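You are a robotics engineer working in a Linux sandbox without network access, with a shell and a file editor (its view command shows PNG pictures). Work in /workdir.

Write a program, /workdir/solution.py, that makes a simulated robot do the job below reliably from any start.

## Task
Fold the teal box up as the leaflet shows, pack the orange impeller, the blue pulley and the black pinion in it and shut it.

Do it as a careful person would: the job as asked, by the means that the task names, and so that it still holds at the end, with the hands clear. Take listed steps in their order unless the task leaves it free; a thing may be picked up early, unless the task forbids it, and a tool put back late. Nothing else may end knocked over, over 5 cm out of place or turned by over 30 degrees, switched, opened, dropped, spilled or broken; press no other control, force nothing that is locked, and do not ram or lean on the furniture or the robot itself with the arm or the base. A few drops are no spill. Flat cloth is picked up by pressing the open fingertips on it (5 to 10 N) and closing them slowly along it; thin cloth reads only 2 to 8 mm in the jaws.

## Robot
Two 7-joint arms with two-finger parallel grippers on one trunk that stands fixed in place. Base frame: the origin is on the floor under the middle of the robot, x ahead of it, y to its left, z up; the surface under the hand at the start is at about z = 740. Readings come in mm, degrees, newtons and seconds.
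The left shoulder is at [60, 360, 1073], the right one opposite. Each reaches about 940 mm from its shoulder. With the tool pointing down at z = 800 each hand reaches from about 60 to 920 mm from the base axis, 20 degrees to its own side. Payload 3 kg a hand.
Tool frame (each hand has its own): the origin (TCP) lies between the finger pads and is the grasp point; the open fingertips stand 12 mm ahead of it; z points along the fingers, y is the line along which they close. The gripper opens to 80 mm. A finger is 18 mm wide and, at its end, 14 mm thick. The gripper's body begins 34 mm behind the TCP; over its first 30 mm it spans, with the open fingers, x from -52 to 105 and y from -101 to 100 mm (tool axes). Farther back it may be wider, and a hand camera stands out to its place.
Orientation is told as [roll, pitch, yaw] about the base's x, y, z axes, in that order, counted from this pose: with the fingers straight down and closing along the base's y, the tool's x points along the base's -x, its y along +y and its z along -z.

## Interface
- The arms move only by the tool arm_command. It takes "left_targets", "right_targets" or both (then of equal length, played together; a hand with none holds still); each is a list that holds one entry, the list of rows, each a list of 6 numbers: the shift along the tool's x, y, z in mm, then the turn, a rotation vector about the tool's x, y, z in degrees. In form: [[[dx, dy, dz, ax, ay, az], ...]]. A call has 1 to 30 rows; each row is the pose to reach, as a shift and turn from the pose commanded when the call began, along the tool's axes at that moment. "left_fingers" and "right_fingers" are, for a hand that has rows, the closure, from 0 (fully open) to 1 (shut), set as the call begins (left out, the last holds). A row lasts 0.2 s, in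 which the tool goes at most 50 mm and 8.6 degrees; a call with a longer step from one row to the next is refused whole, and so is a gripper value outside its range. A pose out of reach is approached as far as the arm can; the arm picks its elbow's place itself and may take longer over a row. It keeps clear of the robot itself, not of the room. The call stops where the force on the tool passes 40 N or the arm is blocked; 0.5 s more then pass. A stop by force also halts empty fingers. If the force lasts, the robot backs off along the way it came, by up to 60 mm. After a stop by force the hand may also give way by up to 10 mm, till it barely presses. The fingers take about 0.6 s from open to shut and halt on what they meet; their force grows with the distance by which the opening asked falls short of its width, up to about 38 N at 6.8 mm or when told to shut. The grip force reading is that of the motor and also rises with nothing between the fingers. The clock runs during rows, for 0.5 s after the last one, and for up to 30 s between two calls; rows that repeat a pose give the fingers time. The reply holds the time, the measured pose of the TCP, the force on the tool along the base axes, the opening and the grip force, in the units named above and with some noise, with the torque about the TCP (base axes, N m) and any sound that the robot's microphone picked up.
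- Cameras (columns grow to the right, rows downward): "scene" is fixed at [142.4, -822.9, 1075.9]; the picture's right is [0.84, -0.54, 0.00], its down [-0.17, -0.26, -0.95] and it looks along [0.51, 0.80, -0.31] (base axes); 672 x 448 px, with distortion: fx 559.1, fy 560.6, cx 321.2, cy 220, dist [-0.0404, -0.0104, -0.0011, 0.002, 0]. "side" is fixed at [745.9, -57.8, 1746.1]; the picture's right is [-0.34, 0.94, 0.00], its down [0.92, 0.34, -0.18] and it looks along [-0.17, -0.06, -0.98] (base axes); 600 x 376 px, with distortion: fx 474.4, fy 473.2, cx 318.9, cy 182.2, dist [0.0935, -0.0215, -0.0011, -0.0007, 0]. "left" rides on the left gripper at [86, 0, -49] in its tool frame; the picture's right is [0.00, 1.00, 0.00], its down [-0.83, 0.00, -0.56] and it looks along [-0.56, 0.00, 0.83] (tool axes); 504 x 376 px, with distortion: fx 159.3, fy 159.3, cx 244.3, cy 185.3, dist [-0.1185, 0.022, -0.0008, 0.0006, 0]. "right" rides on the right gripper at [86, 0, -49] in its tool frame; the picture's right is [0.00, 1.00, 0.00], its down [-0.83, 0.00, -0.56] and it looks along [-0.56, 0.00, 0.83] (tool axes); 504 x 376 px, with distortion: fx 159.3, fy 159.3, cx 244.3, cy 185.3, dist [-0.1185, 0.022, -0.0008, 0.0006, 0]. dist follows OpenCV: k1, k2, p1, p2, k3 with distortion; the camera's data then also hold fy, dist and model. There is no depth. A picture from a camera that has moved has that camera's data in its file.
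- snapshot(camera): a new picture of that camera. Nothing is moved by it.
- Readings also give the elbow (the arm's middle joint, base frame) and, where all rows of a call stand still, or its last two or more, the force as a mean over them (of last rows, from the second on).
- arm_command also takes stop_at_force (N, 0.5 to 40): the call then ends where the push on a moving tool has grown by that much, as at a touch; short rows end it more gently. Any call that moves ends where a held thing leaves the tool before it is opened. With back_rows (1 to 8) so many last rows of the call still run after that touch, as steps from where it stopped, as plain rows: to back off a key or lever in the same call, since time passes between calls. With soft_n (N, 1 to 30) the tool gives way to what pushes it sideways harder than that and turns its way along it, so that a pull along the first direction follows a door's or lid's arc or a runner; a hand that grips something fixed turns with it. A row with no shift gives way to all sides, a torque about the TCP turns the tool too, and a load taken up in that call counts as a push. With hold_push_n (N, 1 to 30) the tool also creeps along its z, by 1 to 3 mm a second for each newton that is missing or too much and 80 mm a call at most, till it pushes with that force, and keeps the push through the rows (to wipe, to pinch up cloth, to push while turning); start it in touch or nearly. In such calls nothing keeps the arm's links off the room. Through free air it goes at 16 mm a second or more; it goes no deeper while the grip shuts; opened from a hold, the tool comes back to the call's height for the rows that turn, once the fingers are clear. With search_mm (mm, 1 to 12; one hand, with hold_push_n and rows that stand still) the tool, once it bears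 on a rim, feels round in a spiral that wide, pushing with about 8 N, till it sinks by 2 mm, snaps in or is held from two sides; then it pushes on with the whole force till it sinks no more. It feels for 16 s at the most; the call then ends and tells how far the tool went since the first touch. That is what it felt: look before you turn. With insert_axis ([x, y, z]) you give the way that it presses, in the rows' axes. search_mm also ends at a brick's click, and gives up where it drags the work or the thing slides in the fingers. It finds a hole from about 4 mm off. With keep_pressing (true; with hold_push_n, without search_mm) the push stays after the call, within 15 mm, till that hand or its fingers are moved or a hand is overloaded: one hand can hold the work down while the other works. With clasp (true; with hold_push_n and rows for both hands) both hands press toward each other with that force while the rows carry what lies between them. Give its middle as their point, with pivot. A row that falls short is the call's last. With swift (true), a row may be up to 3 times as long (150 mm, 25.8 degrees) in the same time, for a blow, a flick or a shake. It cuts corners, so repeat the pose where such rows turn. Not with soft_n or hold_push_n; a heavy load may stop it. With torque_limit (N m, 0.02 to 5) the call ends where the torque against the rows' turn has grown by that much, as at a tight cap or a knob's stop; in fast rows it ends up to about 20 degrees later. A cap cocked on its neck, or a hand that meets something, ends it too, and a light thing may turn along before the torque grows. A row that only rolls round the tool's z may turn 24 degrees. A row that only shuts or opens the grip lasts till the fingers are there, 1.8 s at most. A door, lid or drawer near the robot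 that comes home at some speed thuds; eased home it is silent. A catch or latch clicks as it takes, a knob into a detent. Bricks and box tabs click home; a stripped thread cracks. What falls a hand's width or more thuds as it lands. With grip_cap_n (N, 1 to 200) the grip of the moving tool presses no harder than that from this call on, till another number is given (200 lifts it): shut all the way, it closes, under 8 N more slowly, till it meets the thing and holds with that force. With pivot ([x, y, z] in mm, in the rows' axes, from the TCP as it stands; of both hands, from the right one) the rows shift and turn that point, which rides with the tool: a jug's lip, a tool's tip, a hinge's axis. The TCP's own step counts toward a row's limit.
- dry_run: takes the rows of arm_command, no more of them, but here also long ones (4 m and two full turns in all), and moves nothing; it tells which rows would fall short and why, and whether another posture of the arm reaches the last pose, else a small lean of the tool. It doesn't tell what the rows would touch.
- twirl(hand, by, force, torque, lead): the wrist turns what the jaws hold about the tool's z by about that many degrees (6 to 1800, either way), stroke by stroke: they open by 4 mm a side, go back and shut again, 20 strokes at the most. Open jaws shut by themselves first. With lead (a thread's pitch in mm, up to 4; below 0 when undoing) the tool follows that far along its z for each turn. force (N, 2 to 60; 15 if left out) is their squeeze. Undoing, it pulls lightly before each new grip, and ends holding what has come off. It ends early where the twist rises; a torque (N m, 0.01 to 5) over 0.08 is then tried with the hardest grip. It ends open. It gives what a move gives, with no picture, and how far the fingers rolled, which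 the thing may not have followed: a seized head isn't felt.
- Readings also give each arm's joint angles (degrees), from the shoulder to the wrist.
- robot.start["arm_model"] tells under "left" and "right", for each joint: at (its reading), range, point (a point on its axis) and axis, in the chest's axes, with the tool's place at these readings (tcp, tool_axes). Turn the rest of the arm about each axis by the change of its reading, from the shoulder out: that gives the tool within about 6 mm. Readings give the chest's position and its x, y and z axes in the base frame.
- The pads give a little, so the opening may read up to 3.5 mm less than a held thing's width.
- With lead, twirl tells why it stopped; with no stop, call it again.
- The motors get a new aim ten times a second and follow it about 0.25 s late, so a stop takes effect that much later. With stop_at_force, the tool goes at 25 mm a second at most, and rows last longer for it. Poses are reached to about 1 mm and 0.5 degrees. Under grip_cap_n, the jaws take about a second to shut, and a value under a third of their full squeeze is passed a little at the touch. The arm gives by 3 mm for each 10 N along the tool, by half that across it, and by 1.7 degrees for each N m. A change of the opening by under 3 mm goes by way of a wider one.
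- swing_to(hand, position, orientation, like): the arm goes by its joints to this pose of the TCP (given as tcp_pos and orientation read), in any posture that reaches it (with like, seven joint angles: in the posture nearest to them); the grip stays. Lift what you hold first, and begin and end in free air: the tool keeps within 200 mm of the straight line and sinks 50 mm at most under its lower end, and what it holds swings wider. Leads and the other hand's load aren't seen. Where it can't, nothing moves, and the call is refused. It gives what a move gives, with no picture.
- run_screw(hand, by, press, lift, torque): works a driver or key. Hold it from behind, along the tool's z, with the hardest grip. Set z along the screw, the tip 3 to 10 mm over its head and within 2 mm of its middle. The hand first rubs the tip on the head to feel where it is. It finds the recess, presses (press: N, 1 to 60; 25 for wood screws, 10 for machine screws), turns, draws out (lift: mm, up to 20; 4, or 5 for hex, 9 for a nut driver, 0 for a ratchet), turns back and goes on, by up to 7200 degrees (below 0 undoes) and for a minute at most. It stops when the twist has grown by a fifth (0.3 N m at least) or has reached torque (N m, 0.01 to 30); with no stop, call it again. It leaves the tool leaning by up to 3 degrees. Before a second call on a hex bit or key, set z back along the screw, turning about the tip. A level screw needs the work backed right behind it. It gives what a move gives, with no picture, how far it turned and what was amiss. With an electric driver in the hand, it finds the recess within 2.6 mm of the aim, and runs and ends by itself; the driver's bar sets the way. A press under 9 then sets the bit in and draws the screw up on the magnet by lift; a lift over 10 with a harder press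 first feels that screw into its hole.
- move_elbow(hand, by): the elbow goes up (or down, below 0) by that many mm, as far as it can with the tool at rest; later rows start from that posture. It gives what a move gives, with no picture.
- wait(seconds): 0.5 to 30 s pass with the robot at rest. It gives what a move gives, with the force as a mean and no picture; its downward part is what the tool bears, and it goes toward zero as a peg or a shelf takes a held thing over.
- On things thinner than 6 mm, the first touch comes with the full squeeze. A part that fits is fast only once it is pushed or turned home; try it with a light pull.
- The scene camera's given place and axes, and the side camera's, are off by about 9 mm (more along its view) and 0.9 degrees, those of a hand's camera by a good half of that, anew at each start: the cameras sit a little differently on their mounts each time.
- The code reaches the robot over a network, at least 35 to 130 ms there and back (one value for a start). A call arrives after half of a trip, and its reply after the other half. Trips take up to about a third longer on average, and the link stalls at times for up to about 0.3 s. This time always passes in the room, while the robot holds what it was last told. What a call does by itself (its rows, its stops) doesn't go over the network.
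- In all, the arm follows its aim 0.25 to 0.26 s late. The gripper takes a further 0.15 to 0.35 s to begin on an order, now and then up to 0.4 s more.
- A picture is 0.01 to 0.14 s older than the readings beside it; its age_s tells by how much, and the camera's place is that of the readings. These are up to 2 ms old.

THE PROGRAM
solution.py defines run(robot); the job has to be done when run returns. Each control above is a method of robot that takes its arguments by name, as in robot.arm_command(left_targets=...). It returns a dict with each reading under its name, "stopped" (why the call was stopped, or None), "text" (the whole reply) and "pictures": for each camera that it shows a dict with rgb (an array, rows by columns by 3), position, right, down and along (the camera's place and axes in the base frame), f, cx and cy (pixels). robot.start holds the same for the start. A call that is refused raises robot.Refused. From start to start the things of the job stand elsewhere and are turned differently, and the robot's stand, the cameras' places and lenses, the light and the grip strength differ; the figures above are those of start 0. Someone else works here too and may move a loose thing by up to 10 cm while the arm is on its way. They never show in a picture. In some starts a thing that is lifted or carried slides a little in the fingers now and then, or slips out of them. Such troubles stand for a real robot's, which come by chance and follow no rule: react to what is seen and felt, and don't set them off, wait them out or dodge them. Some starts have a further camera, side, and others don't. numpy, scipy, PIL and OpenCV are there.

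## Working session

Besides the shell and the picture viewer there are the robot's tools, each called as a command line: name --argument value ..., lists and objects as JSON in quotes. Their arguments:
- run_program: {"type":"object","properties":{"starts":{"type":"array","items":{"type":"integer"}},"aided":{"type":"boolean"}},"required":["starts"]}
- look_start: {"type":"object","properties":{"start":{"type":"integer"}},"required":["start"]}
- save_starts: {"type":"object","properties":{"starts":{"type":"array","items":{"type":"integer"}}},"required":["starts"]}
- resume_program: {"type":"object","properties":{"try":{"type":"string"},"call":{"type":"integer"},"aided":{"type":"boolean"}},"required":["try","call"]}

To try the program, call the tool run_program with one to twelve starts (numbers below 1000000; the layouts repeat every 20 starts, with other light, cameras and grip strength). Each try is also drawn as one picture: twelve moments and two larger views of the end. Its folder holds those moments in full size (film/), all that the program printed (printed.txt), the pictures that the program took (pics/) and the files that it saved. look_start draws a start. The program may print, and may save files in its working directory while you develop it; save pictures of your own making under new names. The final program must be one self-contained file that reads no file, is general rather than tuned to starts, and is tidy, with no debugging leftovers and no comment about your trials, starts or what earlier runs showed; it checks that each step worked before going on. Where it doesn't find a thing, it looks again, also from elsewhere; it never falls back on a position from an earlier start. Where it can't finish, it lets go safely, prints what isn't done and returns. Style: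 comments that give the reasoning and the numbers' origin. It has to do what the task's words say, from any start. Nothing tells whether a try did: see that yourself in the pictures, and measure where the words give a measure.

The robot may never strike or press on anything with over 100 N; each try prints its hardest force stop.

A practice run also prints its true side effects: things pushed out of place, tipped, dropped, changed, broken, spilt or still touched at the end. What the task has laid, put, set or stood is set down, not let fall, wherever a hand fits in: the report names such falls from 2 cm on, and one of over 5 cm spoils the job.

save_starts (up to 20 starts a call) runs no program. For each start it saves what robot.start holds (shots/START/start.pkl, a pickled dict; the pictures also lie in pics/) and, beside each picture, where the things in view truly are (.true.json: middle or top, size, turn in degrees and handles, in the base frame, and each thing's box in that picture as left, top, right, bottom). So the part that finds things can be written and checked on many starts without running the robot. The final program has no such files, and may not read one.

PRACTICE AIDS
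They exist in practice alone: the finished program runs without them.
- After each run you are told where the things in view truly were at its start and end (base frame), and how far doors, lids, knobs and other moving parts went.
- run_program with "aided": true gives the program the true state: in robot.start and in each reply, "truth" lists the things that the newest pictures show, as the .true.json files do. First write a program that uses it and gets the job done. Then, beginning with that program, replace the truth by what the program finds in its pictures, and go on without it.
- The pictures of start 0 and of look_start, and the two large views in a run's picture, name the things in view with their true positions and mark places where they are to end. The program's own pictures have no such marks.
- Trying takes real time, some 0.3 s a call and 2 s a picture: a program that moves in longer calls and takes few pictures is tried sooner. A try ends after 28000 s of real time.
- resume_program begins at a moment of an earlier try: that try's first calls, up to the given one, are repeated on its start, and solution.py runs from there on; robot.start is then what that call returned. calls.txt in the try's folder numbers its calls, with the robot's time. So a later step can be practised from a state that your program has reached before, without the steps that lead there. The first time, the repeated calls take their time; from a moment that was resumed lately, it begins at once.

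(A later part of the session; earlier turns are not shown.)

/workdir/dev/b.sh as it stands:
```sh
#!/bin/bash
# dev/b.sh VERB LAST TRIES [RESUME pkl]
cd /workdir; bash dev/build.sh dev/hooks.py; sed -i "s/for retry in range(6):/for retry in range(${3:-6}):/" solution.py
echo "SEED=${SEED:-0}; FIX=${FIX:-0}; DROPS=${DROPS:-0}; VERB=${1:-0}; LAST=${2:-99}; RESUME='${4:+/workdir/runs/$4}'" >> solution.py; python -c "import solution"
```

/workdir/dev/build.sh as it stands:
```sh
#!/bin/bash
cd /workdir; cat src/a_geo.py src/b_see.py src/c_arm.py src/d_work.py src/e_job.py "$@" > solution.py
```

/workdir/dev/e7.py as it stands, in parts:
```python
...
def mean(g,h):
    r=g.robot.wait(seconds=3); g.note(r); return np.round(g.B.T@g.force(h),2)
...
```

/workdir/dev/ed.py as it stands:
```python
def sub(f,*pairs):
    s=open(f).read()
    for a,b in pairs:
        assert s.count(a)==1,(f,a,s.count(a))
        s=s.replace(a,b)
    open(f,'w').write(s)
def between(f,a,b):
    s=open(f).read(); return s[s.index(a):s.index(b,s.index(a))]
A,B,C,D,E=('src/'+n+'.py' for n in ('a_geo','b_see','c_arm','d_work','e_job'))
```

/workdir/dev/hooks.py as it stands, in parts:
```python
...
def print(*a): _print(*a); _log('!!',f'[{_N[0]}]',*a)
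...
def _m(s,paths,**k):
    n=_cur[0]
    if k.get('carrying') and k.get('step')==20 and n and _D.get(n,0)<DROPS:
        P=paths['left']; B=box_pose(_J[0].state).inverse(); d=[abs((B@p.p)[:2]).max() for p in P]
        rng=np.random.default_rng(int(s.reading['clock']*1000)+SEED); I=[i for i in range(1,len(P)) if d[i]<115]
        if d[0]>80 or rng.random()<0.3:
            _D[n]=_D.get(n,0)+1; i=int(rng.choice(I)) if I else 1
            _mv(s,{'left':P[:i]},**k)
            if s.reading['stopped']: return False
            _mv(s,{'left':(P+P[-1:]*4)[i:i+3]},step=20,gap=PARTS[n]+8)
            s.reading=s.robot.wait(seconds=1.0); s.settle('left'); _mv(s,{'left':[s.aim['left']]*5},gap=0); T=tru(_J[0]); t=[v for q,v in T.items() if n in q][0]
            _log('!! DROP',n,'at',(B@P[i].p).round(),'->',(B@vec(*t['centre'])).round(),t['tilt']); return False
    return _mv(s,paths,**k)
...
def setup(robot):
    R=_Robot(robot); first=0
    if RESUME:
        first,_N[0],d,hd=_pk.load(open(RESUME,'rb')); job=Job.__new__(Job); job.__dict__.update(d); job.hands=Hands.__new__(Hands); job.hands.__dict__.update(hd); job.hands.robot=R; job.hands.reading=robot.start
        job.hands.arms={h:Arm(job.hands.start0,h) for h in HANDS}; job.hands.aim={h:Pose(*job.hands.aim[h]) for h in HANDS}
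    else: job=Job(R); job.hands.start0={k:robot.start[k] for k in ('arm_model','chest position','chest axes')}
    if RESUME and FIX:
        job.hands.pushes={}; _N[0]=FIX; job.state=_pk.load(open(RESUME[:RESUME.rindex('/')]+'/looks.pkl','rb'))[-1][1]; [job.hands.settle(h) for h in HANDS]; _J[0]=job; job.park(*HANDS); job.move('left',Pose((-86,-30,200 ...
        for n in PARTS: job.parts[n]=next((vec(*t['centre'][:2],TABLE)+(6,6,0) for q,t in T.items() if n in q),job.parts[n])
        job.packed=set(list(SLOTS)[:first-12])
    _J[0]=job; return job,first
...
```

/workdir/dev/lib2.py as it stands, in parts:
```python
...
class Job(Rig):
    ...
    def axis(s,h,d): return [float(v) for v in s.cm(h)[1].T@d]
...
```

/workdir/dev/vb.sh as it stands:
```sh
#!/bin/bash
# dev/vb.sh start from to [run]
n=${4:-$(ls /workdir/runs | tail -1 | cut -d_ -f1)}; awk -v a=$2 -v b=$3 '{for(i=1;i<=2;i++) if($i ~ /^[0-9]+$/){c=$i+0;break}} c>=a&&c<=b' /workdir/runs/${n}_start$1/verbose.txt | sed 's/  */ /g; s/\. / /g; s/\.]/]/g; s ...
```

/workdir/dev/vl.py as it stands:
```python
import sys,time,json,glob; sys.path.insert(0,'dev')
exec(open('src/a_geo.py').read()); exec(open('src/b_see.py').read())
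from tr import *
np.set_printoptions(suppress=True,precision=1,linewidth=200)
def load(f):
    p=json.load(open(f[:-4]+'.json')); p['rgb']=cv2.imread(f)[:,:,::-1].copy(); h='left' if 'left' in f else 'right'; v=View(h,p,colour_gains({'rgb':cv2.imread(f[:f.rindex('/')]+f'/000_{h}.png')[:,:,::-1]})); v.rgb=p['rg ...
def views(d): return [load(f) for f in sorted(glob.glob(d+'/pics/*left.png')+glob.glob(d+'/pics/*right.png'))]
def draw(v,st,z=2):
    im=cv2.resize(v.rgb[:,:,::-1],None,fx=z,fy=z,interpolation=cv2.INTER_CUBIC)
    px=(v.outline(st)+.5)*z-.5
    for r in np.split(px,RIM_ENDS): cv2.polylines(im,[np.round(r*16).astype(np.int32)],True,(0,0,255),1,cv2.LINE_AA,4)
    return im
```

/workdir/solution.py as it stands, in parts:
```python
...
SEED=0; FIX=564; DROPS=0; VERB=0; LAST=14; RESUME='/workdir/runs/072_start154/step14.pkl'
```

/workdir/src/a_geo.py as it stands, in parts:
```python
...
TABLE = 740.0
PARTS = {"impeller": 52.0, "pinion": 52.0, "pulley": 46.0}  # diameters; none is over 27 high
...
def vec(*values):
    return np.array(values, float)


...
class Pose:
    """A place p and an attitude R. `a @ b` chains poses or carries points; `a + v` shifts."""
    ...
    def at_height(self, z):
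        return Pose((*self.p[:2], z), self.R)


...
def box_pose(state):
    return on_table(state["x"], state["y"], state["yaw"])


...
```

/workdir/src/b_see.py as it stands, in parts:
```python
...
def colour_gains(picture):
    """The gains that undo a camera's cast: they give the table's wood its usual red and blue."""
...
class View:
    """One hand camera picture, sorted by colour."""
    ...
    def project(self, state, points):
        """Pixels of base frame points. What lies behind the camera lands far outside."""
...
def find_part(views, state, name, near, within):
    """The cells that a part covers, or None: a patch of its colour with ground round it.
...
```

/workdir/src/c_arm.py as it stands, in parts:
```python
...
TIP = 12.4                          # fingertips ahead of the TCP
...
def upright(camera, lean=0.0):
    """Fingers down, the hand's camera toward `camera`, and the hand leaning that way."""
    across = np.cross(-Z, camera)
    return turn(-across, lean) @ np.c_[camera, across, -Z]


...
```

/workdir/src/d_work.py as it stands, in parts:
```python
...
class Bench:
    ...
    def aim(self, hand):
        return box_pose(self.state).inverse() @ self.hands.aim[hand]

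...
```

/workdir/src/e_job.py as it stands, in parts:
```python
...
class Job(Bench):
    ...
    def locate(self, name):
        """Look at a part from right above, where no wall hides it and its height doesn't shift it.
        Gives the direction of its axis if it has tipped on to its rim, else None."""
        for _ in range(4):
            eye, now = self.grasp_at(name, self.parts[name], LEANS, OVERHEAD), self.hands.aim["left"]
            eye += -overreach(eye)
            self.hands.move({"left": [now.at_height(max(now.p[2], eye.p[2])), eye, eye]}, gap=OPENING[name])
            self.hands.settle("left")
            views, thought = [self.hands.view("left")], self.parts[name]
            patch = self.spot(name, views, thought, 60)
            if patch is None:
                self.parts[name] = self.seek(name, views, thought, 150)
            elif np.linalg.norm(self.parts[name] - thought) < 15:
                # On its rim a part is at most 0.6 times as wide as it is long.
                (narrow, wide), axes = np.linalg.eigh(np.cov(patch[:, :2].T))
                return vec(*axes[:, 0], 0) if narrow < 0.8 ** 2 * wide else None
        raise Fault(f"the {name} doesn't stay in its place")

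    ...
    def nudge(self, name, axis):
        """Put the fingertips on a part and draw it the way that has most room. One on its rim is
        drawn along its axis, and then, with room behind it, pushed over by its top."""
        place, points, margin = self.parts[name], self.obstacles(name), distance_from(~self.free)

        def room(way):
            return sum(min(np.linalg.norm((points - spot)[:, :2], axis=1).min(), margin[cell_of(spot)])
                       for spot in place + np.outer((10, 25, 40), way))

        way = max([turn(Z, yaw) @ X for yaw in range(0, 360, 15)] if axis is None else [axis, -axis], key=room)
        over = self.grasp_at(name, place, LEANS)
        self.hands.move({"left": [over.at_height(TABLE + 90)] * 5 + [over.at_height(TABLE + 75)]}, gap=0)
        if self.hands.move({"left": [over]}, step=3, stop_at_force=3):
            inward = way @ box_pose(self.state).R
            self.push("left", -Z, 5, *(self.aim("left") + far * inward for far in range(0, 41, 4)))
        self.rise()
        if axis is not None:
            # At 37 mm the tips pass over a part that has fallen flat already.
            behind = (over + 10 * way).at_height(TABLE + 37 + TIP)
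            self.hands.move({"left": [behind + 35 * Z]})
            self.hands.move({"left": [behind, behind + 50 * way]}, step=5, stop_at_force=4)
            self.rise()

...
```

resume_program --try "072_start154" --call 567 --aided true

```text
start 154: the program ran to its end; ended at 970 s after 34 calls; force stops 0; side effects: none; picture: runs/073_start154/film.png
truly, at the start (base frame, mm): teal box middle [628.0, -177.0, 742.0], turned 165.0 degrees; orange impeller middle [483.0, 95.0, 752.0], turned -8.0 degrees; teal box inside top [627.0, -178.0, 743.0], turned 165.0 degrees; blue pulley middle [779.0, 44.0, 753.0], turned -33.0 degrees; black pinion middle [683.0, 104.0, 753.0], turned 117.0 degrees; teal box right back ear middle [495.0, -256.0, 742.0], turned to -0.0 degrees (shut 90.0, open 0.0); teal box right lid wing middle [475.0, -366.0, 741.0], turned to 0.0 degrees (shut 90.0, open 0.0); teal box back wall middle [598.0, -285.0, 742.0], turned to -0.1 degrees (shut 90.0, open 0.0); teal box lid middle [570.0, -388.0, 741.0], turned to 0.1 degrees (shut 90.0, open 0.0); teal box right side middle [524.0, -149.0, 742.0], turned to -0.0 degrees (shut 90.0, open 0.0); teal box lid flap middle [543.0, -487.0, 741.0], turned to -0.0 degrees (shut 90.0, open 0.0); teal box left lid wing middle [662.0, -417.0, 741.0], turned to 0.0 degrees (shut 90.0, open 0.0); teal box left back ear middle [701.0, -313.0, 742.0], turned to -0.0 degrees (shut 90.0, open 0.0); teal box left side middle [731.0, -205.0, 742.0], turned to -0.0 degrees (shut 90.0, open 0.0); teal box right front ear middle [554.0, -40.0, 742.0], turned to 0.0 degrees (shut 90.0, open 0.0); teal box front wall middle [657.0, -69.0, 742.0], turned to 0.0 degrees (shut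 90.0, open 0.0)
truly, at the end (base frame, mm): teal box middle [534.0, -60.0, 741.0], turned 176.0 degrees; orange impeller middle [563.0, -78.0, 755.0], turned -88.0 degrees; teal box inside top [534.0, -62.0, 743.0], turned 176.0 degrees; blue pulley middle [535.0, -23.0, 756.0], turned -128.0 degrees; black pinion middle [497.0, -74.0, 756.0], turned 108.0 degrees; teal box lid flap middle [514.0, -351.0, 817.0], turned to 81.5 degrees (shut 90.0, open 0.0); teal box left side middle [616.0, -66.0, 767.0], turned to 88.7 degrees (shut 90.0, open 0.0); teal box left back ear middle [582.0, -145.0, 768.0], turned to 94.5 degrees (shut 90.0, open 0.0); teal box left front ear middle [592.0, 19.0, 768.0], turned to 89.6 degrees (shut 90.0, open 0.0); teal box lid middle [519.0, -274.0, 776.0], turned to -1.1 degrees (shut 90.0, open 0.0); teal box wall top middle [539.0, 23.0, 793.0], turned to 80.5 degrees (shut 90.0, open 0.0); teal box left lid wing middle [610.0, -280.0, 791.0], turned to 45.8 degrees (shut 90.0, open 0.0); teal box right lid wing middle [443.0, -267.0, 796.0], turned to 92.3 degrees (shut 90.0, open 0.0); teal box inner wall middle [539.0, 19.0, 768.0], turned to 98.6 degrees (shut 90.0, open 0.0); teal box front wall middle [540.0, 26.0, 767.0], turned to 89.5 degrees (shut 90.0, open 0.0); teal box back wall middle [526.0, -171.0, 748.0], turned to 15.7 degrees (shut 90.0, open 0.0)
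truly, parts that move: teal box right back ear turns from 90 (shut) to 0 (open) degrees: -0 at the start, -37.3 to 172.1 on the way, 91.2 at the end; teal box right lid wing turns from 90 (shut) to 0 (open) degrees: 0 at the start, 0 to 172 on the way, 92.3 at the end; teal box back wall turns from 90 (shut) to 0 (open) degrees: -0.1 at the start, -1.7 to 15.9 on the way, 15.7 at the end; teal box lid turns from 90 (shut) to 0 (open) degrees: 0.1 at the start, -2.6 to 5.2 on the way, -1.1 at the end; teal box right side turns from 90 (shut) to 0 (open) degrees: -0 at the start, -0 to 149.7 on the way, 88.7 at the end; teal box lid flap turns from 90 (shut) to 0 (open) degrees: -0 at the start, -0 to 153.3 on the way, 81.5 at the end; teal box left lid wing turns from 90 (shut) to 0 (open) degrees: 0 at the start, 0 to 90.2 on the way, 45.8 at the end; teal box left back ear turns from 90 (shut) to 0 (open) degrees: -0 at the start, -28.1 to 172.1 on the way, 94.5 at the end
ALL STEPS DONE
```

```bash
cd /workdir; cat runs/073_start154/log.txt | cut -c1-190
```

```text
#14 pack the pulley call 567 t=907
  locate 574 pulley [-295 -111] true [-294 -110   13] t0 
  aside pulley [835.  29. 740.] lean 20
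   to [752.  64. 740.]
  locate 587 pulley [-207 -138] true [-208 -139   13] t0 
end 598 969.8
```

```bash
cd /workdir; python - <<'E'
exec(open('dev/ed.py').read())
sub('dev/hooks.py',("i=int(rng.choice(I)) if I else 1\n","i=int(rng.choice(I)) if I else 1\n            if SEED>=100:\n                g=box_pose(_J[0].state)@Pose((rng.uniform(-30,30),rng.uniform(-108,-103),91),upright(-Y)); P=[s.aim['left'].at_height(TABLE+95),g+15*Y,g,g+-5*Y,g+-5*Y,g+-5*Y]; i=2\n"))
E
SEED=100 DROPS=6 FIX=564 bash dev/b.sh 0 14 9 072_start154/step14.pkl
```

```text
(no output)
```

resume_program --try "072_start154" --call 567 --aided true

```text
start 154: the program ran to its end; ended at 1250 s after 200 calls; force stops 0; side effects: none; picture: runs/074_start154/film.png
truly, at the start (base frame, mm): teal box middle [628.0, -177.0, 742.0], turned 165.0 degrees; orange impeller middle [483.0, 95.0, 752.0], turned -8.0 degrees; teal box inside top [627.0, -178.0, 743.0], turned 165.0 degrees; blue pulley middle [779.0, 44.0, 753.0], turned -33.0 degrees; black pinion middle [683.0, 104.0, 753.0], turned 117.0 degrees; teal box right back ear middle [495.0, -256.0, 742.0], turned to -0.0 degrees (shut 90.0, open 0.0); teal box right lid wing middle [475.0, -366.0, 741.0], turned to 0.0 degrees (shut 90.0, open 0.0); teal box back wall middle [598.0, -285.0, 742.0], turned to -0.1 degrees (shut 90.0, open 0.0); teal box lid middle [570.0, -388.0, 741.0], turned to 0.1 degrees (shut 90.0, open 0.0); teal box right side middle [524.0, -149.0, 742.0], turned to -0.0 degrees (shut 90.0, open 0.0); teal box lid flap middle [543.0, -487.0, 741.0], turned to -0.0 degrees (shut 90.0, open 0.0); teal box left lid wing middle [662.0, -417.0, 741.0], turned to 0.0 degrees (shut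 90.0, open 0.0); teal box left back ear middle [701.0, -313.0, 742.0], turned to -0.0 degrees (shut 90.0, open 0.0); teal box left side middle [731.0, -205.0, 742.0], turned to -0.0 degrees (shut 90.0, open 0.0); teal box right front ear middle [554.0, -40.0, 742.0], turned to 0.0 degrees (shut 90.0, open 0.0); teal box front wall middle [657.0, -69.0, 742.0], turned to 0.0 degrees (shut 90.0, open 0.0)
truly, at the end (base frame, mm): teal box middle [534.0, -61.0, 741.0], turned 176.0 degrees; orange impeller middle [563.0, -78.0, 755.0], turned -88.0 degrees; teal box inside top [534.0, -63.0, 743.0], turned 176.0 degrees; blue pulley middle [535.0, -27.0, 756.0], turned -154.0 degrees; black pinion middle [497.0, -74.0, 756.0], turned 108.0 degrees; teal box lid flap middle [514.0, -351.0, 818.0], turned to 81.5 degrees (shut 90.0, open 0.0); teal box left side middle [616.0, -67.0, 767.0], turned to 88.7 degrees (shut 90.0, open 0.0); teal box left back ear middle [582.0, -145.0, 768.0], turned to 94.5 degrees (shut 90.0, open 0.0); teal box lid middle [519.0, -275.0, 776.0], turned to -1.1 degrees (shut 90.0, open 0.0); teal box wall top middle [539.0, 22.0, 793.0], turned to 80.5 degrees (shut 90.0, open 0.0); teal box left lid wing middle [610.0, -281.0, 791.0], turned to 45.8 degrees (shut 90.0, open 0.0); teal box right lid wing middle [443.0, -268.0, 796.0], turned to 92.3 degrees (shut 90.0, open 0.0); teal box inner wall middle [539.0, 18.0, 768.0], turned to 98.6 degrees (shut 90.0, open 0.0); teal box front wall middle [540.0, 26.0, 767.0], turned to 89.5 degrees (shut 90.0, open 0.0); teal box back wall middle [526.0, -172.0, 748.0], turned to 15.8 degrees (shut 90.0, open 0.0); teal box right back ear middle [475.0, -140.0, 768.0], turned to 91.2 degrees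 (shut 90.0, open 0.0)
truly, parts that move: teal box right back ear turns from 90 (shut) to 0 (open) degrees: -0 at the start, -0 to 91.2 on the way, 91.2 at the end; teal box right lid wing turns from 90 (shut) to 0 (open) degrees: 0 at the start, 0 to 92.3 on the way, 92.3 at the end; teal box back wall turns from 90 (shut) to 0 (open) degrees: -0.1 at the start, -0.1 to 15.8 on the way, 15.8 at the end; teal box lid turns from 90 (shut) to 0 (open) degrees: 0.1 at the start, -1.1 to 0.1 on the way, -1.1 at the end; teal box right side turns from 90 (shut) to 0 (open) degrees: -0 at the start, -0 to 88.7 on the way, 88.7 at the end; teal box lid flap turns from 90 (shut) to 0 (open) degrees: -0 at the start, -0 to 81.5 on the way, 81.5 at the end; teal box left lid wing turns from 90 (shut) to 0 (open) degrees: 0 at the start, 0 to 45.8 on the way, 45.8 at the end; teal box left back ear turns from 90 (shut) to 0 (open) degrees: -0 at the start, -0 to 94.5 on the way, 94.5 at the end
Trying to pack the pulley: the pulley isn't in the hand
Trying to pack the pulley: the pulley isn't in the hand
Trying to pack the pulley: the pulley isn't in the hand
Trying to pack the pulley: the pulley isn't in the hand
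Trying to pack the pulley: the pulley isn't in the hand
Trying to pack the pulley: the pulley isn't in the hand
ALL STEPS DONE
```

```bash
cd /workdir; cat runs/074_start154/log.txt | cut -c1-190
```

```text
#14 pack the pulley call 567 t=907
  locate 574 pulley [-295 -110] true [-294 -109   13] t0 
  aside pulley [835.  29. 740.] lean 20
   to [752.  64. 740.]
  locate 587 pulley [-209 -142] true [-210 -142   13] t0 
!! DROP pulley at [  10. -105.   91.] -> [  12. -188.   23.] 90
!! [597] Trying to pack the pulley: the pulley isn't in the hand
  locate 611 pulley [  13 -191] true [  12 -188   23] t90 axis [-0.1  1. ]
  NUDGE 611 pulley True
  locate 620 pulley [   6 -197] true [   6 -197   13] t0 
!! DROP pulley at [  28. -104.   91.] -> [  25. -113.   13.] 0
!! [630] Trying to pack the pulley: the pulley isn't in the hand
  locate 640 pulley [  27 -113] true [  25 -113   13] t0 
!! DROP pulley at [  10. -106.   91.] -> [  12. -212.   13.] 180
!! [650] Trying to pack the pulley: the pulley isn't in the hand
  locate 663 pulley [  13 -211] true [  12 -212   13] t180 
!! DROP pulley at [   9. -106.   91.] -> [   9. -154.   23.] 90
!! [673] Trying to pack the pulley: the pulley isn't in the hand
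  locate 685 pulley [  11 -154] true [   9 -155   23] t90 axis [0.1 1. ]
  NUDGE 685 pulley True
  locate 698 pulley [   7 -233] true [   6 -229   23] t90 axis [-0.  1.]
  NUDGE 698 pulley True
  locate 709 pulley [   2 -154] true [   2 -148   23] t90 
!! DROP pulley at [  24. -106.   91.] -> [  25. -151.   13.] 0
!! [719] Trying to pack the pulley: the pulley isn't in the hand
  locate 731 pulley [  25 -150] true [  25 -151   13] t0 
!! DROP pulley at [  15. -107.   91.] -> [  18. -192.   13.] 180
!! [741] Trying to pack the pulley: the pulley isn't in the hand
  locate 753 pulley [  18 -192] true [  18 -193   13] t180 
end 764 1250.2
```

```bash
cd /workdir; bash dev/vb.sh 154 684 712 074 | cut -c1-130; ls runs/074_start154/pics | grep png | tr '\n' ' '; grep -n snapshot runs/074_start154/calls.txt | tail -32 | head -20 | tr '\n' ';'
```

```text
 684 l 4 [-72.1 -173.7 104.7] F [0 -1 1] g 57.8 
 locate 685 pulley [11 -154] true [9 -155 23] t90 axis [0.1 1 ]
 NUDGE 685 pulley True
 686 l 17 [10.5 -155.1 74.5] F [1 1 0] g 0.3 
 687 l 17 S [9.6 -154.9 57.6] F [1 0 2] g 0.3 touch 
 688 l 11 HKI [7.3 -194.8 57.5] F [-1 1 5] g 0.3 
 689 l 2 [8.8 -195.6 87.9] F [0 0 0] g 0.3 
 690 l 1 [9.1 -163.7 85.4] F [1 -1 1] g 0.3 
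 691 l 18 S [6.6 -213.2 49.6] F [-1 -1 -1] g 0.3 
 692 l 3 [7.6 -212.9 91.6] F [0 0 0] g 0.3 
 693 l 14 [-76.1 -160.6 104 ] F [0 0 0] g 58.3 
 695 l 5 [-79.5 -250.8 106.2] F [0 1 -1] g 58.3 
 697 l 3 [-78.5 -233.4 103.9] F [0 0 0] g 58.3 
 locate 698 pulley [7 -233] true [6 -229 23] t90 axis [-0 1]
 NUDGE 698 pulley True
 699 l 8 [2.2 -233.3 76 ] F [0 0 -1] g 0.1 
 700 l 17 S [4.1 -234.2 57.7] F [0 -1 0] g 0.1 touch 
 701 l 11 HKI [2.2 -194.1 57.8] F [1 -2 4] g 0.1 
 702 l 2 [2.8 -192.5 88.8] F [0 -1 0] g 0.1 
 703 l 1 [9 -223.6 84.9] F [0 0 0] g 0.1 
 704 l 18 S [4.1 -174.9 47.9] F [0 0 0] g 0.1 
 705 l 3 [4.5 -176.2 87.7] F [-1 0 0] g 0.1 
 706 l 5 [-79.9 -239.8 105.7] F [0 0 0] g 58.7 
 708 l 5 [-83.1 -144 104.7] F [0 0 0] g 58.7 
 locate 709 pulley [2 -154] true [2 -148 23] t90 
 710 l 13 [2.6 -153.2 94.2] F [0 -1 0] g 58.7 
 711 l 1 [2.6 -153.2 94.1] F [0 0 -1] g 58.7 
 712 l 15 S [3.4 -153.4 25.4] F [0 1 0] g 58.7 
626_left.png 628_left.png 629_right.png 631_left.png 633_left.png 646_left.png 657_left.png 662_left.png 663_right.png 665_left.png 667_left.png 669_left.png 671_left.png 681_left.png 691_left.png 696_left.png 697_right.png 699_left.png 701_left.png 712_left.png 717_left.png 718_right.png 721_left.png 723_left.png 725_left.png 735_left.png 740_left.png 741_right.png 743_left.png 745_left.png 748_left.png 757_left.png 759_left.png 761_left.png 770_left.png 772_left.png 783_left.png 788_left.png 789_right.png 791_left.png 793_left.png 795_left.png 805_left.png 810_left.png 811_right.png 813_left.png 815_left.png 817_left.png 829_left.png 641:641 1032.0 s snapshot;643:643 1034.3 s snapshot;653:653 1059.0 s snapshot;658:658 1065.4 s snapshot;659:659 1065.5 s snapshot;662:662 1070.6 s snapshot;664:664 1073.2 s snapshot;666:666 1075.2 s snapshot;676:676 1097.0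 s snapshot;681:681 1103.4 s snapshot;682:682 1103.5 s snapshot;684:684 1107.0 s snapshot;686:686 1109.4 s snapshot;688:688 1111.0 s snapshot;697:697 1130.7 s snapshot;699:699 1132.4 s snapshot;701:701 1133.8 s snapshot;710:710 1149.7 s snapshot;712:712 1151.6 s snapshot;722:722 1174.1 s snapshot;
```

```bash
cd /workdir; python - <<'E'
import cv2,glob,numpy as np
F=[f'runs/074_start154/pics/{n}_left.png' for n in (748,757,761,770,772)]
cv2.imwrite('dev/v/a.png',np.hstack([cv2.resize(cv2.imread(f)[:220,140:350],None,fx=1.8,fy=1.8) for f in F]))
E
```

```text
(no output)
```

View /workdir/dev/v/a.png

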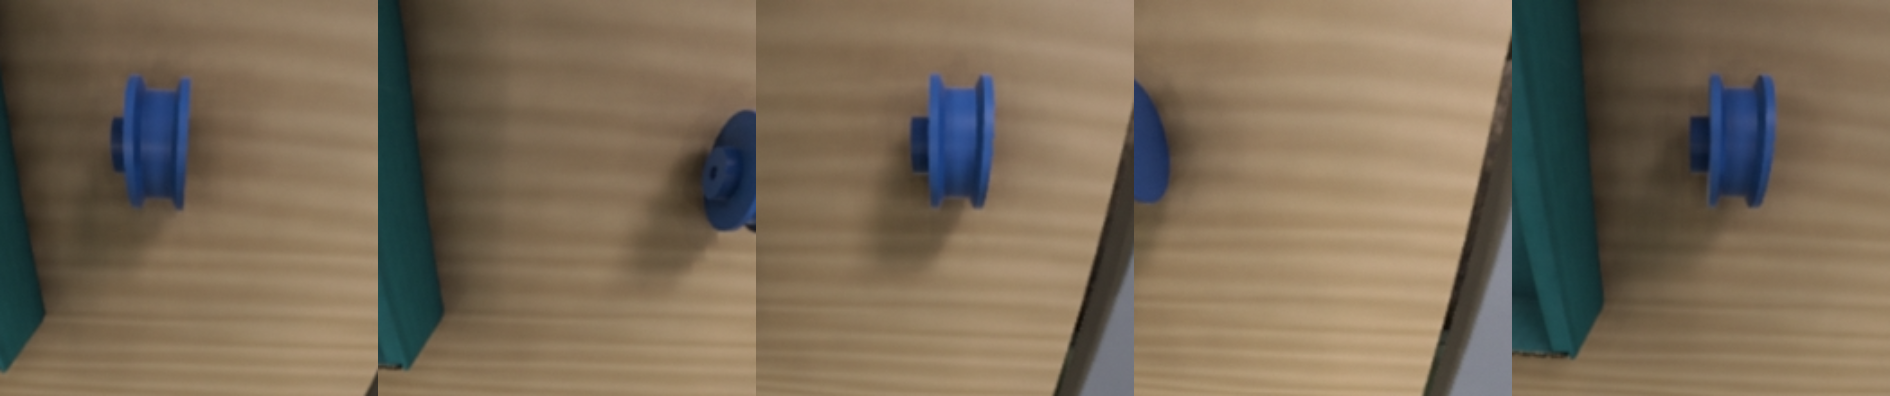

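```bash
cd /workdir; cat dev/t23.py | head -30; cat > dev/t24.py <<'E'
import sys,json,pickle,cv2,numpy as np
exec(''.join(open(f'src/{f}.py').read() for f in 'a_geo b_see c_arm d_work e_job'.split()))
run=sys.argv[1]; st=pickle.load(open(f'runs/{run}/looks.pkl','rb'))[-1][1]
import __main__
for n in sys.argv[3:]:
    p=json.load(open(f'runs/{run}/pics/{n}_left.json')); p['rgb']=cv2.imread(f'runs/{run}/pics/{n}_left.png')[...,::-1]
    v=View('left',p,colour_gains(p)); c=v.given.p*(1,1,0)+TABLE*Z
    patch=find_part([v],st,sys.argv[2],c,80)
    if patch is None: print(n,None); continue
    e=np.linalg.eigvalsh(np.cov(patch[:,:2].T)); print(n,len(patch),np.sqrt(e).round(1),np.sqrt(e[0]/e[1]).round(2),(patch.mean(0)-v.given.p).round())
E
python dev/t24.py 074_start154 pulley 671 748 761 772 701 725
```

```text
# python dev/t23.py run:part:index ... : last pictures of failed picks, with masks
exec(open('dev/vl.py').read())
import pickle
ims=[]
for a in sys.argv[1:]:
    run,part,k=a.split(':'); run=f'068_start{run}' if len(run)==3 else run
    F=sorted(f for f in glob.glob(f'runs/{run}/pics/*left.png') if '/000_' not in f); v=load(F[int(k)]); st=pickle.load(open(f'runs/{run}/looks.pkl','rb'))[-1][1]
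    im=v.rgb[:270,:,::-1].copy(); m=v.colour[part][:270]
    cs,_=cv2.findContours(np.uint8(m),cv2.RETR_LIST,cv2.CHAIN_APPROX_NONE); cv2.drawContours(im,cs,-1,(255,0,255),1)
    p=find_part([v],st,part,box_pose(st).p,200); print(a,(box_pose(st).inverse()@v.given.p).round(),None if p is None else (box_pose(st).inverse()@p).round())
    ims.append(im)
while len(ims)%3: ims.append(0*im)
cv2.imwrite('dev/v/a.png',np.vstack([np.hstack(ims[i:i+3]) for i in range(0,len(ims),3)]))
671 79 [ 8.7 12.4] 0.7 [  -2.    4. -153.]
748 77 [ 8.8 12.2] 0.73 [   1.  -14. -154.]
761 79 [ 8.5 12.5] 0.68 [   1.    6. -153.]
772 80 [ 9.3 11.5] 0.81 [   1.   16. -154.]
701 117 [12.2 12.4] 0.99 [  -2.   12. -155.]
725 134 [13.  13.2] 0.98 [  -3.   -7. -159.]
```

```bash
cd /workdir; cat > dev/t25.py <<'E'
import sys,json,pickle,cv2,glob,re,numpy as np
exec(''.join(open(f'src/{f}.py').read() for f in 'a_geo b_see c_arm d_work e_job'.split()))
out=[]
for run in sorted(glob.glob('runs/069_*')+glob.glob('runs/07[1-4]_*')):
    try: st=pickle.load(open(f'{run}/looks.pkl','rb'))[-1][1]
    except Exception as e: continue
    def ld(f):
        p=json.load(open(f[:-3]+'json')); p['rgb']=cv2.imread(f)[...,::-1]; return p
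    g=colour_gains(ld(sorted(glob.glob(f'{run}/pics/*_left.png'))[0]))
    for f in sorted(glob.glob(f'{run}/pics/*_left.png')):
        j=json.load(open(f[:-3]+'json'))
        if not 128<j['position'][2]-TABLE<162: continue
        v=View('left',ld(f),g); t=v.given.R@vec(0,-0.56,0.83); c=v.given.p+t*(TABLE+20-v.given.p[2])/t[2]
        for n in PARTS:
            patch=find_part([v],st,n,c,18 if t[2]<-0.99 else 60)
            if patch is None or len(patch)<5: continue
            e=np.sqrt(np.linalg.eigvalsh(np.cov(patch[:,:2].T))); out.append((e[0]/PARTS[n],e[0]/e[1],n,f,round(t[2],2),v.project(st,patch.mean(0)+11*Z)))
out.sort(key=lambda o:o[0]); pickle.dump(out,open('dev/t25.pkl','wb')); print(len(out))
ims=[]
sel=out[:24]+sorted(out[24:],key=lambda o:o[1])[:6]
for o in sel:
    im=cv2.copyMakeBorder(cv2.imread(o[3]),50,50,50,50,0); x,y=o[5].astype(int); im=cv2.resize(im[y:y+100,x:x+100],None,fx=1.8,fy=1.8); cv2.putText(im,f'{o[0]:.3f} {o[1]:.2f}',(2,14),0,0.55,(255,255,255),2); ims.append(im)
cv2.imwrite('dev/v/a.png',np.vstack([np.hstack(ims[i:i+10]) for i in range(0,30,10)]))
E
time python dev/t25.py
```

```text
226
real	1m3.181s
user	1m1.944s
sys	0m0.998s
```

View /workdir/dev/v/a.png

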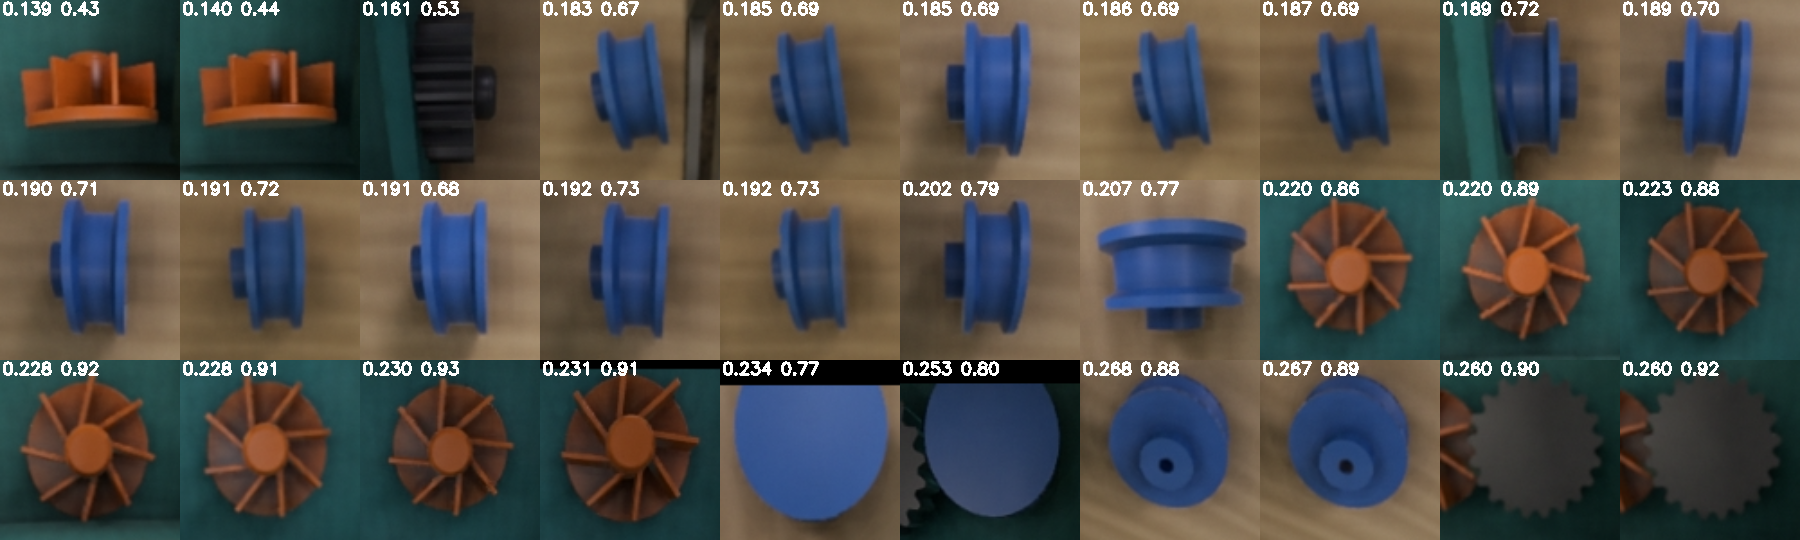

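```bash
cd /workdir; python - <<'E'
exec(open('dev/ed.py').read())
sub(E,('''                # On its rim a part is at most 0.6 times as wide as it is long.
                (narrow, wide), axes = np.linalg.eigh(np.cov(patch[:, :2].T))
                return vec(*axes[:, 0], 0) if narrow < 0.8 ** 2 * wide else None
''','''                # A disc's patch spreads by a quarter of its diameter each way. A part on its rim,
                # whose top is nearer to the camera, gives up to 0.8 of that along its axis.
                spreads, axes = np.linalg.eigh(np.cov(patch[:, :2].T))
                narrow, wide = np.sqrt(spreads)
                return vec(*axes[:, 0], 0) if narrow < min(0.84 * wide, 0.23 * PARTS[name]) else None
'''),
('''            # At 37 mm the tips pass over a part that has fallen flat already.
            behind = (over + 10 * way).at_height(TABLE + 37 + TIP)
''','''            # The tips pass over a part that has fallen flat. They rise, as its upper edge must.
            behind = (over + 10 * way).at_height(TABLE + 33 + TIP)
'''),
("[behind, behind + 50 * way]}","[behind, behind + 45 * way + 15 * Z]}"))
E
SEED=100 DROPS=6 FIX=564 bash dev/b.sh 0 14 9 072_start154/step14.pkl
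```

```text
(no output)
```

resume_program --try "072_start154" --call 567 --aided true

```text
start 154: the program ran to its end; ended at 1222 s after 184 calls; force stops 0; side effects: none; picture: runs/075_start154/film.png
truly, at the start (base frame, mm): teal box middle [628.0, -177.0, 742.0], turned 165.0 degrees; orange impeller middle [483.0, 95.0, 752.0], turned -8.0 degrees; teal box inside top [627.0, -178.0, 743.0], turned 165.0 degrees; blue pulley middle [779.0, 44.0, 753.0], turned -33.0 degrees; black pinion middle [683.0, 104.0, 753.0], turned 117.0 degrees; teal box right back ear middle [495.0, -256.0, 742.0], turned to -0.0 degrees (shut 90.0, open 0.0); teal box right lid wing middle [475.0, -366.0, 741.0], turned to 0.0 degrees (shut 90.0, open 0.0); teal box back wall middle [598.0, -285.0, 742.0], turned to -0.1 degrees (shut 90.0, open 0.0); teal box lid middle [570.0, -388.0, 741.0], turned to 0.1 degrees (shut 90.0, open 0.0); teal box right side middle [524.0, -149.0, 742.0], turned to -0.0 degrees (shut 90.0, open 0.0); teal box lid flap middle [543.0, -487.0, 741.0], turned to -0.0 degrees (shut 90.0, open 0.0); teal box left lid wing middle [662.0, -417.0, 741.0], turned to 0.0 degrees (shut 90.0, open 0.0); teal box left back ear middle [701.0, -313.0, 742.0], turned to -0.0 degrees (shut 90.0, open 0.0); teal box left side middle [731.0, -205.0, 742.0], turned to -0.0 degrees (shut 90.0, open 0.0); teal box right front ear middle [554.0, -40.0, 742.0], turned to 0.0 degrees (shut 90.0, open 0.0); teal box front wall middle [657.0, -69.0, 742.0], turned to 0.0 degrees (shut 90.0, open 0.0)
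truly, at the end (base frame, mm): teal box middle [534.0, -59.0, 741.0], turned 176.0 degrees; orange impeller middle [564.0, -76.0, 755.0], turned -88.0 degrees; teal box inside top [534.0, -60.0, 743.0], turned 176.0 degrees; blue pulley middle [538.0, -26.0, 756.0], turned 152.0 degrees; black pinion middle [497.0, -71.0, 756.0], turned 108.0 degrees; teal box lid flap middle [513.0, -350.0, 816.0], turned to 81.5 degrees (shut 90.0, open 0.0); teal box left side middle [616.0, -64.0, 767.0], turned to 88.7 degrees (shut 90.0, open 0.0); teal box left back ear middle [581.0, -143.0, 768.0], turned to 94.5 degrees (shut 90.0, open 0.0); teal box wall top middle [540.0, 25.0, 793.0], turned to 80.5 degrees (shut 90.0, open 0.0); teal box lid middle [518.0, -273.0, 775.0], turned to -1.3 degrees (shut 90.0, open 0.0); teal box left lid wing middle [609.0, -279.0, 790.0], turned to 45.8 degrees (shut 90.0, open 0.0); teal box inner wall middle [539.0, 21.0, 768.0], turned to 98.6 degrees (shut 90.0, open 0.0); teal box right lid wing middle [443.0, -266.0, 795.0], turned to 92.2 degrees (shut 90.0, open 0.0); teal box front wall middle [540.0, 28.0, 767.0], turned to 89.5 degrees (shut 90.0, open 0.0); teal box back wall middle [526.0, -170.0, 748.0], turned to 15.5 degrees (shut 90.0, open 0.0); teal box right back ear middle [475.0, -137.0, 768.0], turned to 91.2 degrees (shut 90.0, open 0.0)
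truly, parts that move: teal box right back ear turns from 90 (shut) to 0 (open) degrees: -0 at the start, -0 to 91.2 on the way, 91.2 at the end; teal box right lid wing turns from 90 (shut) to 0 (open) degrees: 0 at the start, 0 to 92.3 on the way, 92.2 at the end; teal box back wall turns from 90 (shut) to 0 (open) degrees: -0.1 at the start, -0.1 to 15.7 on the way, 15.5 at the end; teal box lid turns from 90 (shut) to 0 (open) degrees: 0.1 at the start, -1.3 to 0.1 on the way, -1.3 at the end; teal box right side turns from 90 (shut) to 0 (open) degrees: -0 at the start, -0 to 88.7 on the way, 88.7 at the end; teal box lid flap turns from 90 (shut) to 0 (open) degrees: -0 at the start, -0 to 81.5 on the way, 81.5 at the end; teal box left lid wing turns from 90 (shut) to 0 (open) degrees: 0 at the start, 0 to 45.8 on the way, 45.8 at the end; teal box left back ear turns from 90 (shut) to 0 (open) degrees: -0 at the start, -0 to 94.5 on the way, 94.5 at the end
Trying to pack the pulley: the pulley isn't in the hand
Trying to pack the pulley: the pulley isn't in the hand
Trying to pack the pulley: the pulley isn't in the hand
Trying to pack the pulley: the pulley isn't in the hand
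Trying to pack the pulley: the pulley isn't in the hand
Trying to pack the pulley: the pulley isn't in the hand
ALL STEPS DONE
```

```bash
cd /workdir; cat runs/075_start154/log.txt | cut -c1-190
```

```text
#14 pack the pulley call 567 t=907
  locate 574 pulley [-295 -110] true [-294 -110   13] t0 
  aside pulley [835.  29. 740.] lean 20
   to [752.  64. 740.]
  locate 587 pulley [-208 -139] true [-208 -140   13] t0 
!! DROP pulley at [   6. -107.   91.] -> [   1. -113.   13.] 0
!! [597] Trying to pack the pulley: the pulley isn't in the hand
  locate 607 pulley [   1 -114] true [   1 -113   13] t0 
!! DROP pulley at [  13. -105.   91.] -> [  14. -117.   13.] 0
!! [617] Trying to pack the pulley: the pulley isn't in the hand
  locate 630 pulley [  15 -117] true [  14 -117   13] t0 
!! DROP pulley at [ -24. -105.   91.] -> [ -28. -170.   13.] 180
!! [640] Trying to pack the pulley: the pulley isn't in the hand
  locate 653 pulley [ -27 -170] true [ -28 -170   13] t180 
!! DROP pulley at [  -3. -104.   91.] -> [ -25. -196.   13.] 0
!! [663] Trying to pack the pulley: the pulley isn't in the hand
  locate 675 pulley [ -25 -196] true [ -25 -196   13] t0 
!! DROP pulley at [   7. -105.   91.] -> [   6. -103.   23.] 90
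!! [685] Trying to pack the pulley: the pulley isn't in the hand
  locate 695 pulley [   6 -100] true [   5 -103   23] t90 axis [-0.1  1. ]
  NUDGE 695 pulley True
  locate 704 pulley [   4 -104] true [   2 -105   23] t90 axis [0.1 1. ]
  NUDGE 704 pulley True
  locate 715 pulley [   3 -121] true [   3 -121   13] t180 
!! DROP pulley at [  -5. -108.   91.] -> [  -2. -215.   13.] 0
!! [725] Trying to pack the pulley: the pulley isn't in the hand
  locate 737 pulley [  -1 -214] true [  -1 -213   13] t0 
end 748 1221.7
```

```bash
cd /workdir; cat runs/*/log.txt 2>/dev/null | grep -E "^  STOP" | sed -E 's/[0-9]+(\.[0-9]+)?/N/g' | cut -c1-130 | sort | uniq -c | sort -rn | head -20; bash dev/build.sh; awk 'length>115{print FILENAME": "FNR": "length}' solution.py; python -m pyflakes solution.py 2>&1 | head; wc -l solution.py
```

```text
     20   STOP N stopped in row N (left hand): the held thing left the tool; the commanded pose is now the measured one
     12   STOP N stopped in row N (left hand): the force on the tool passed its limit at N N (the readings are from after the 
      4   STOP N stopped in row N (right hand): the force on the tool passed its limit at N N (the readings are from after the
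      2   STOP N stopped in row N (right hand): the force on the tool passed its limit at N N (the readings are from after th
      1   STOP N stopped in row N (left hand): the force on the tool passed its limit at N N (the readings are from after the
solution.py: 1030: 116
solution.py: 1214: 116
solution.py: 1252: 119
solution.py: 1377: 117
solution.py: 1385: 121
solution.py: 1445: 118
python3.13: No module named pyflakes
1475 solution.py
```

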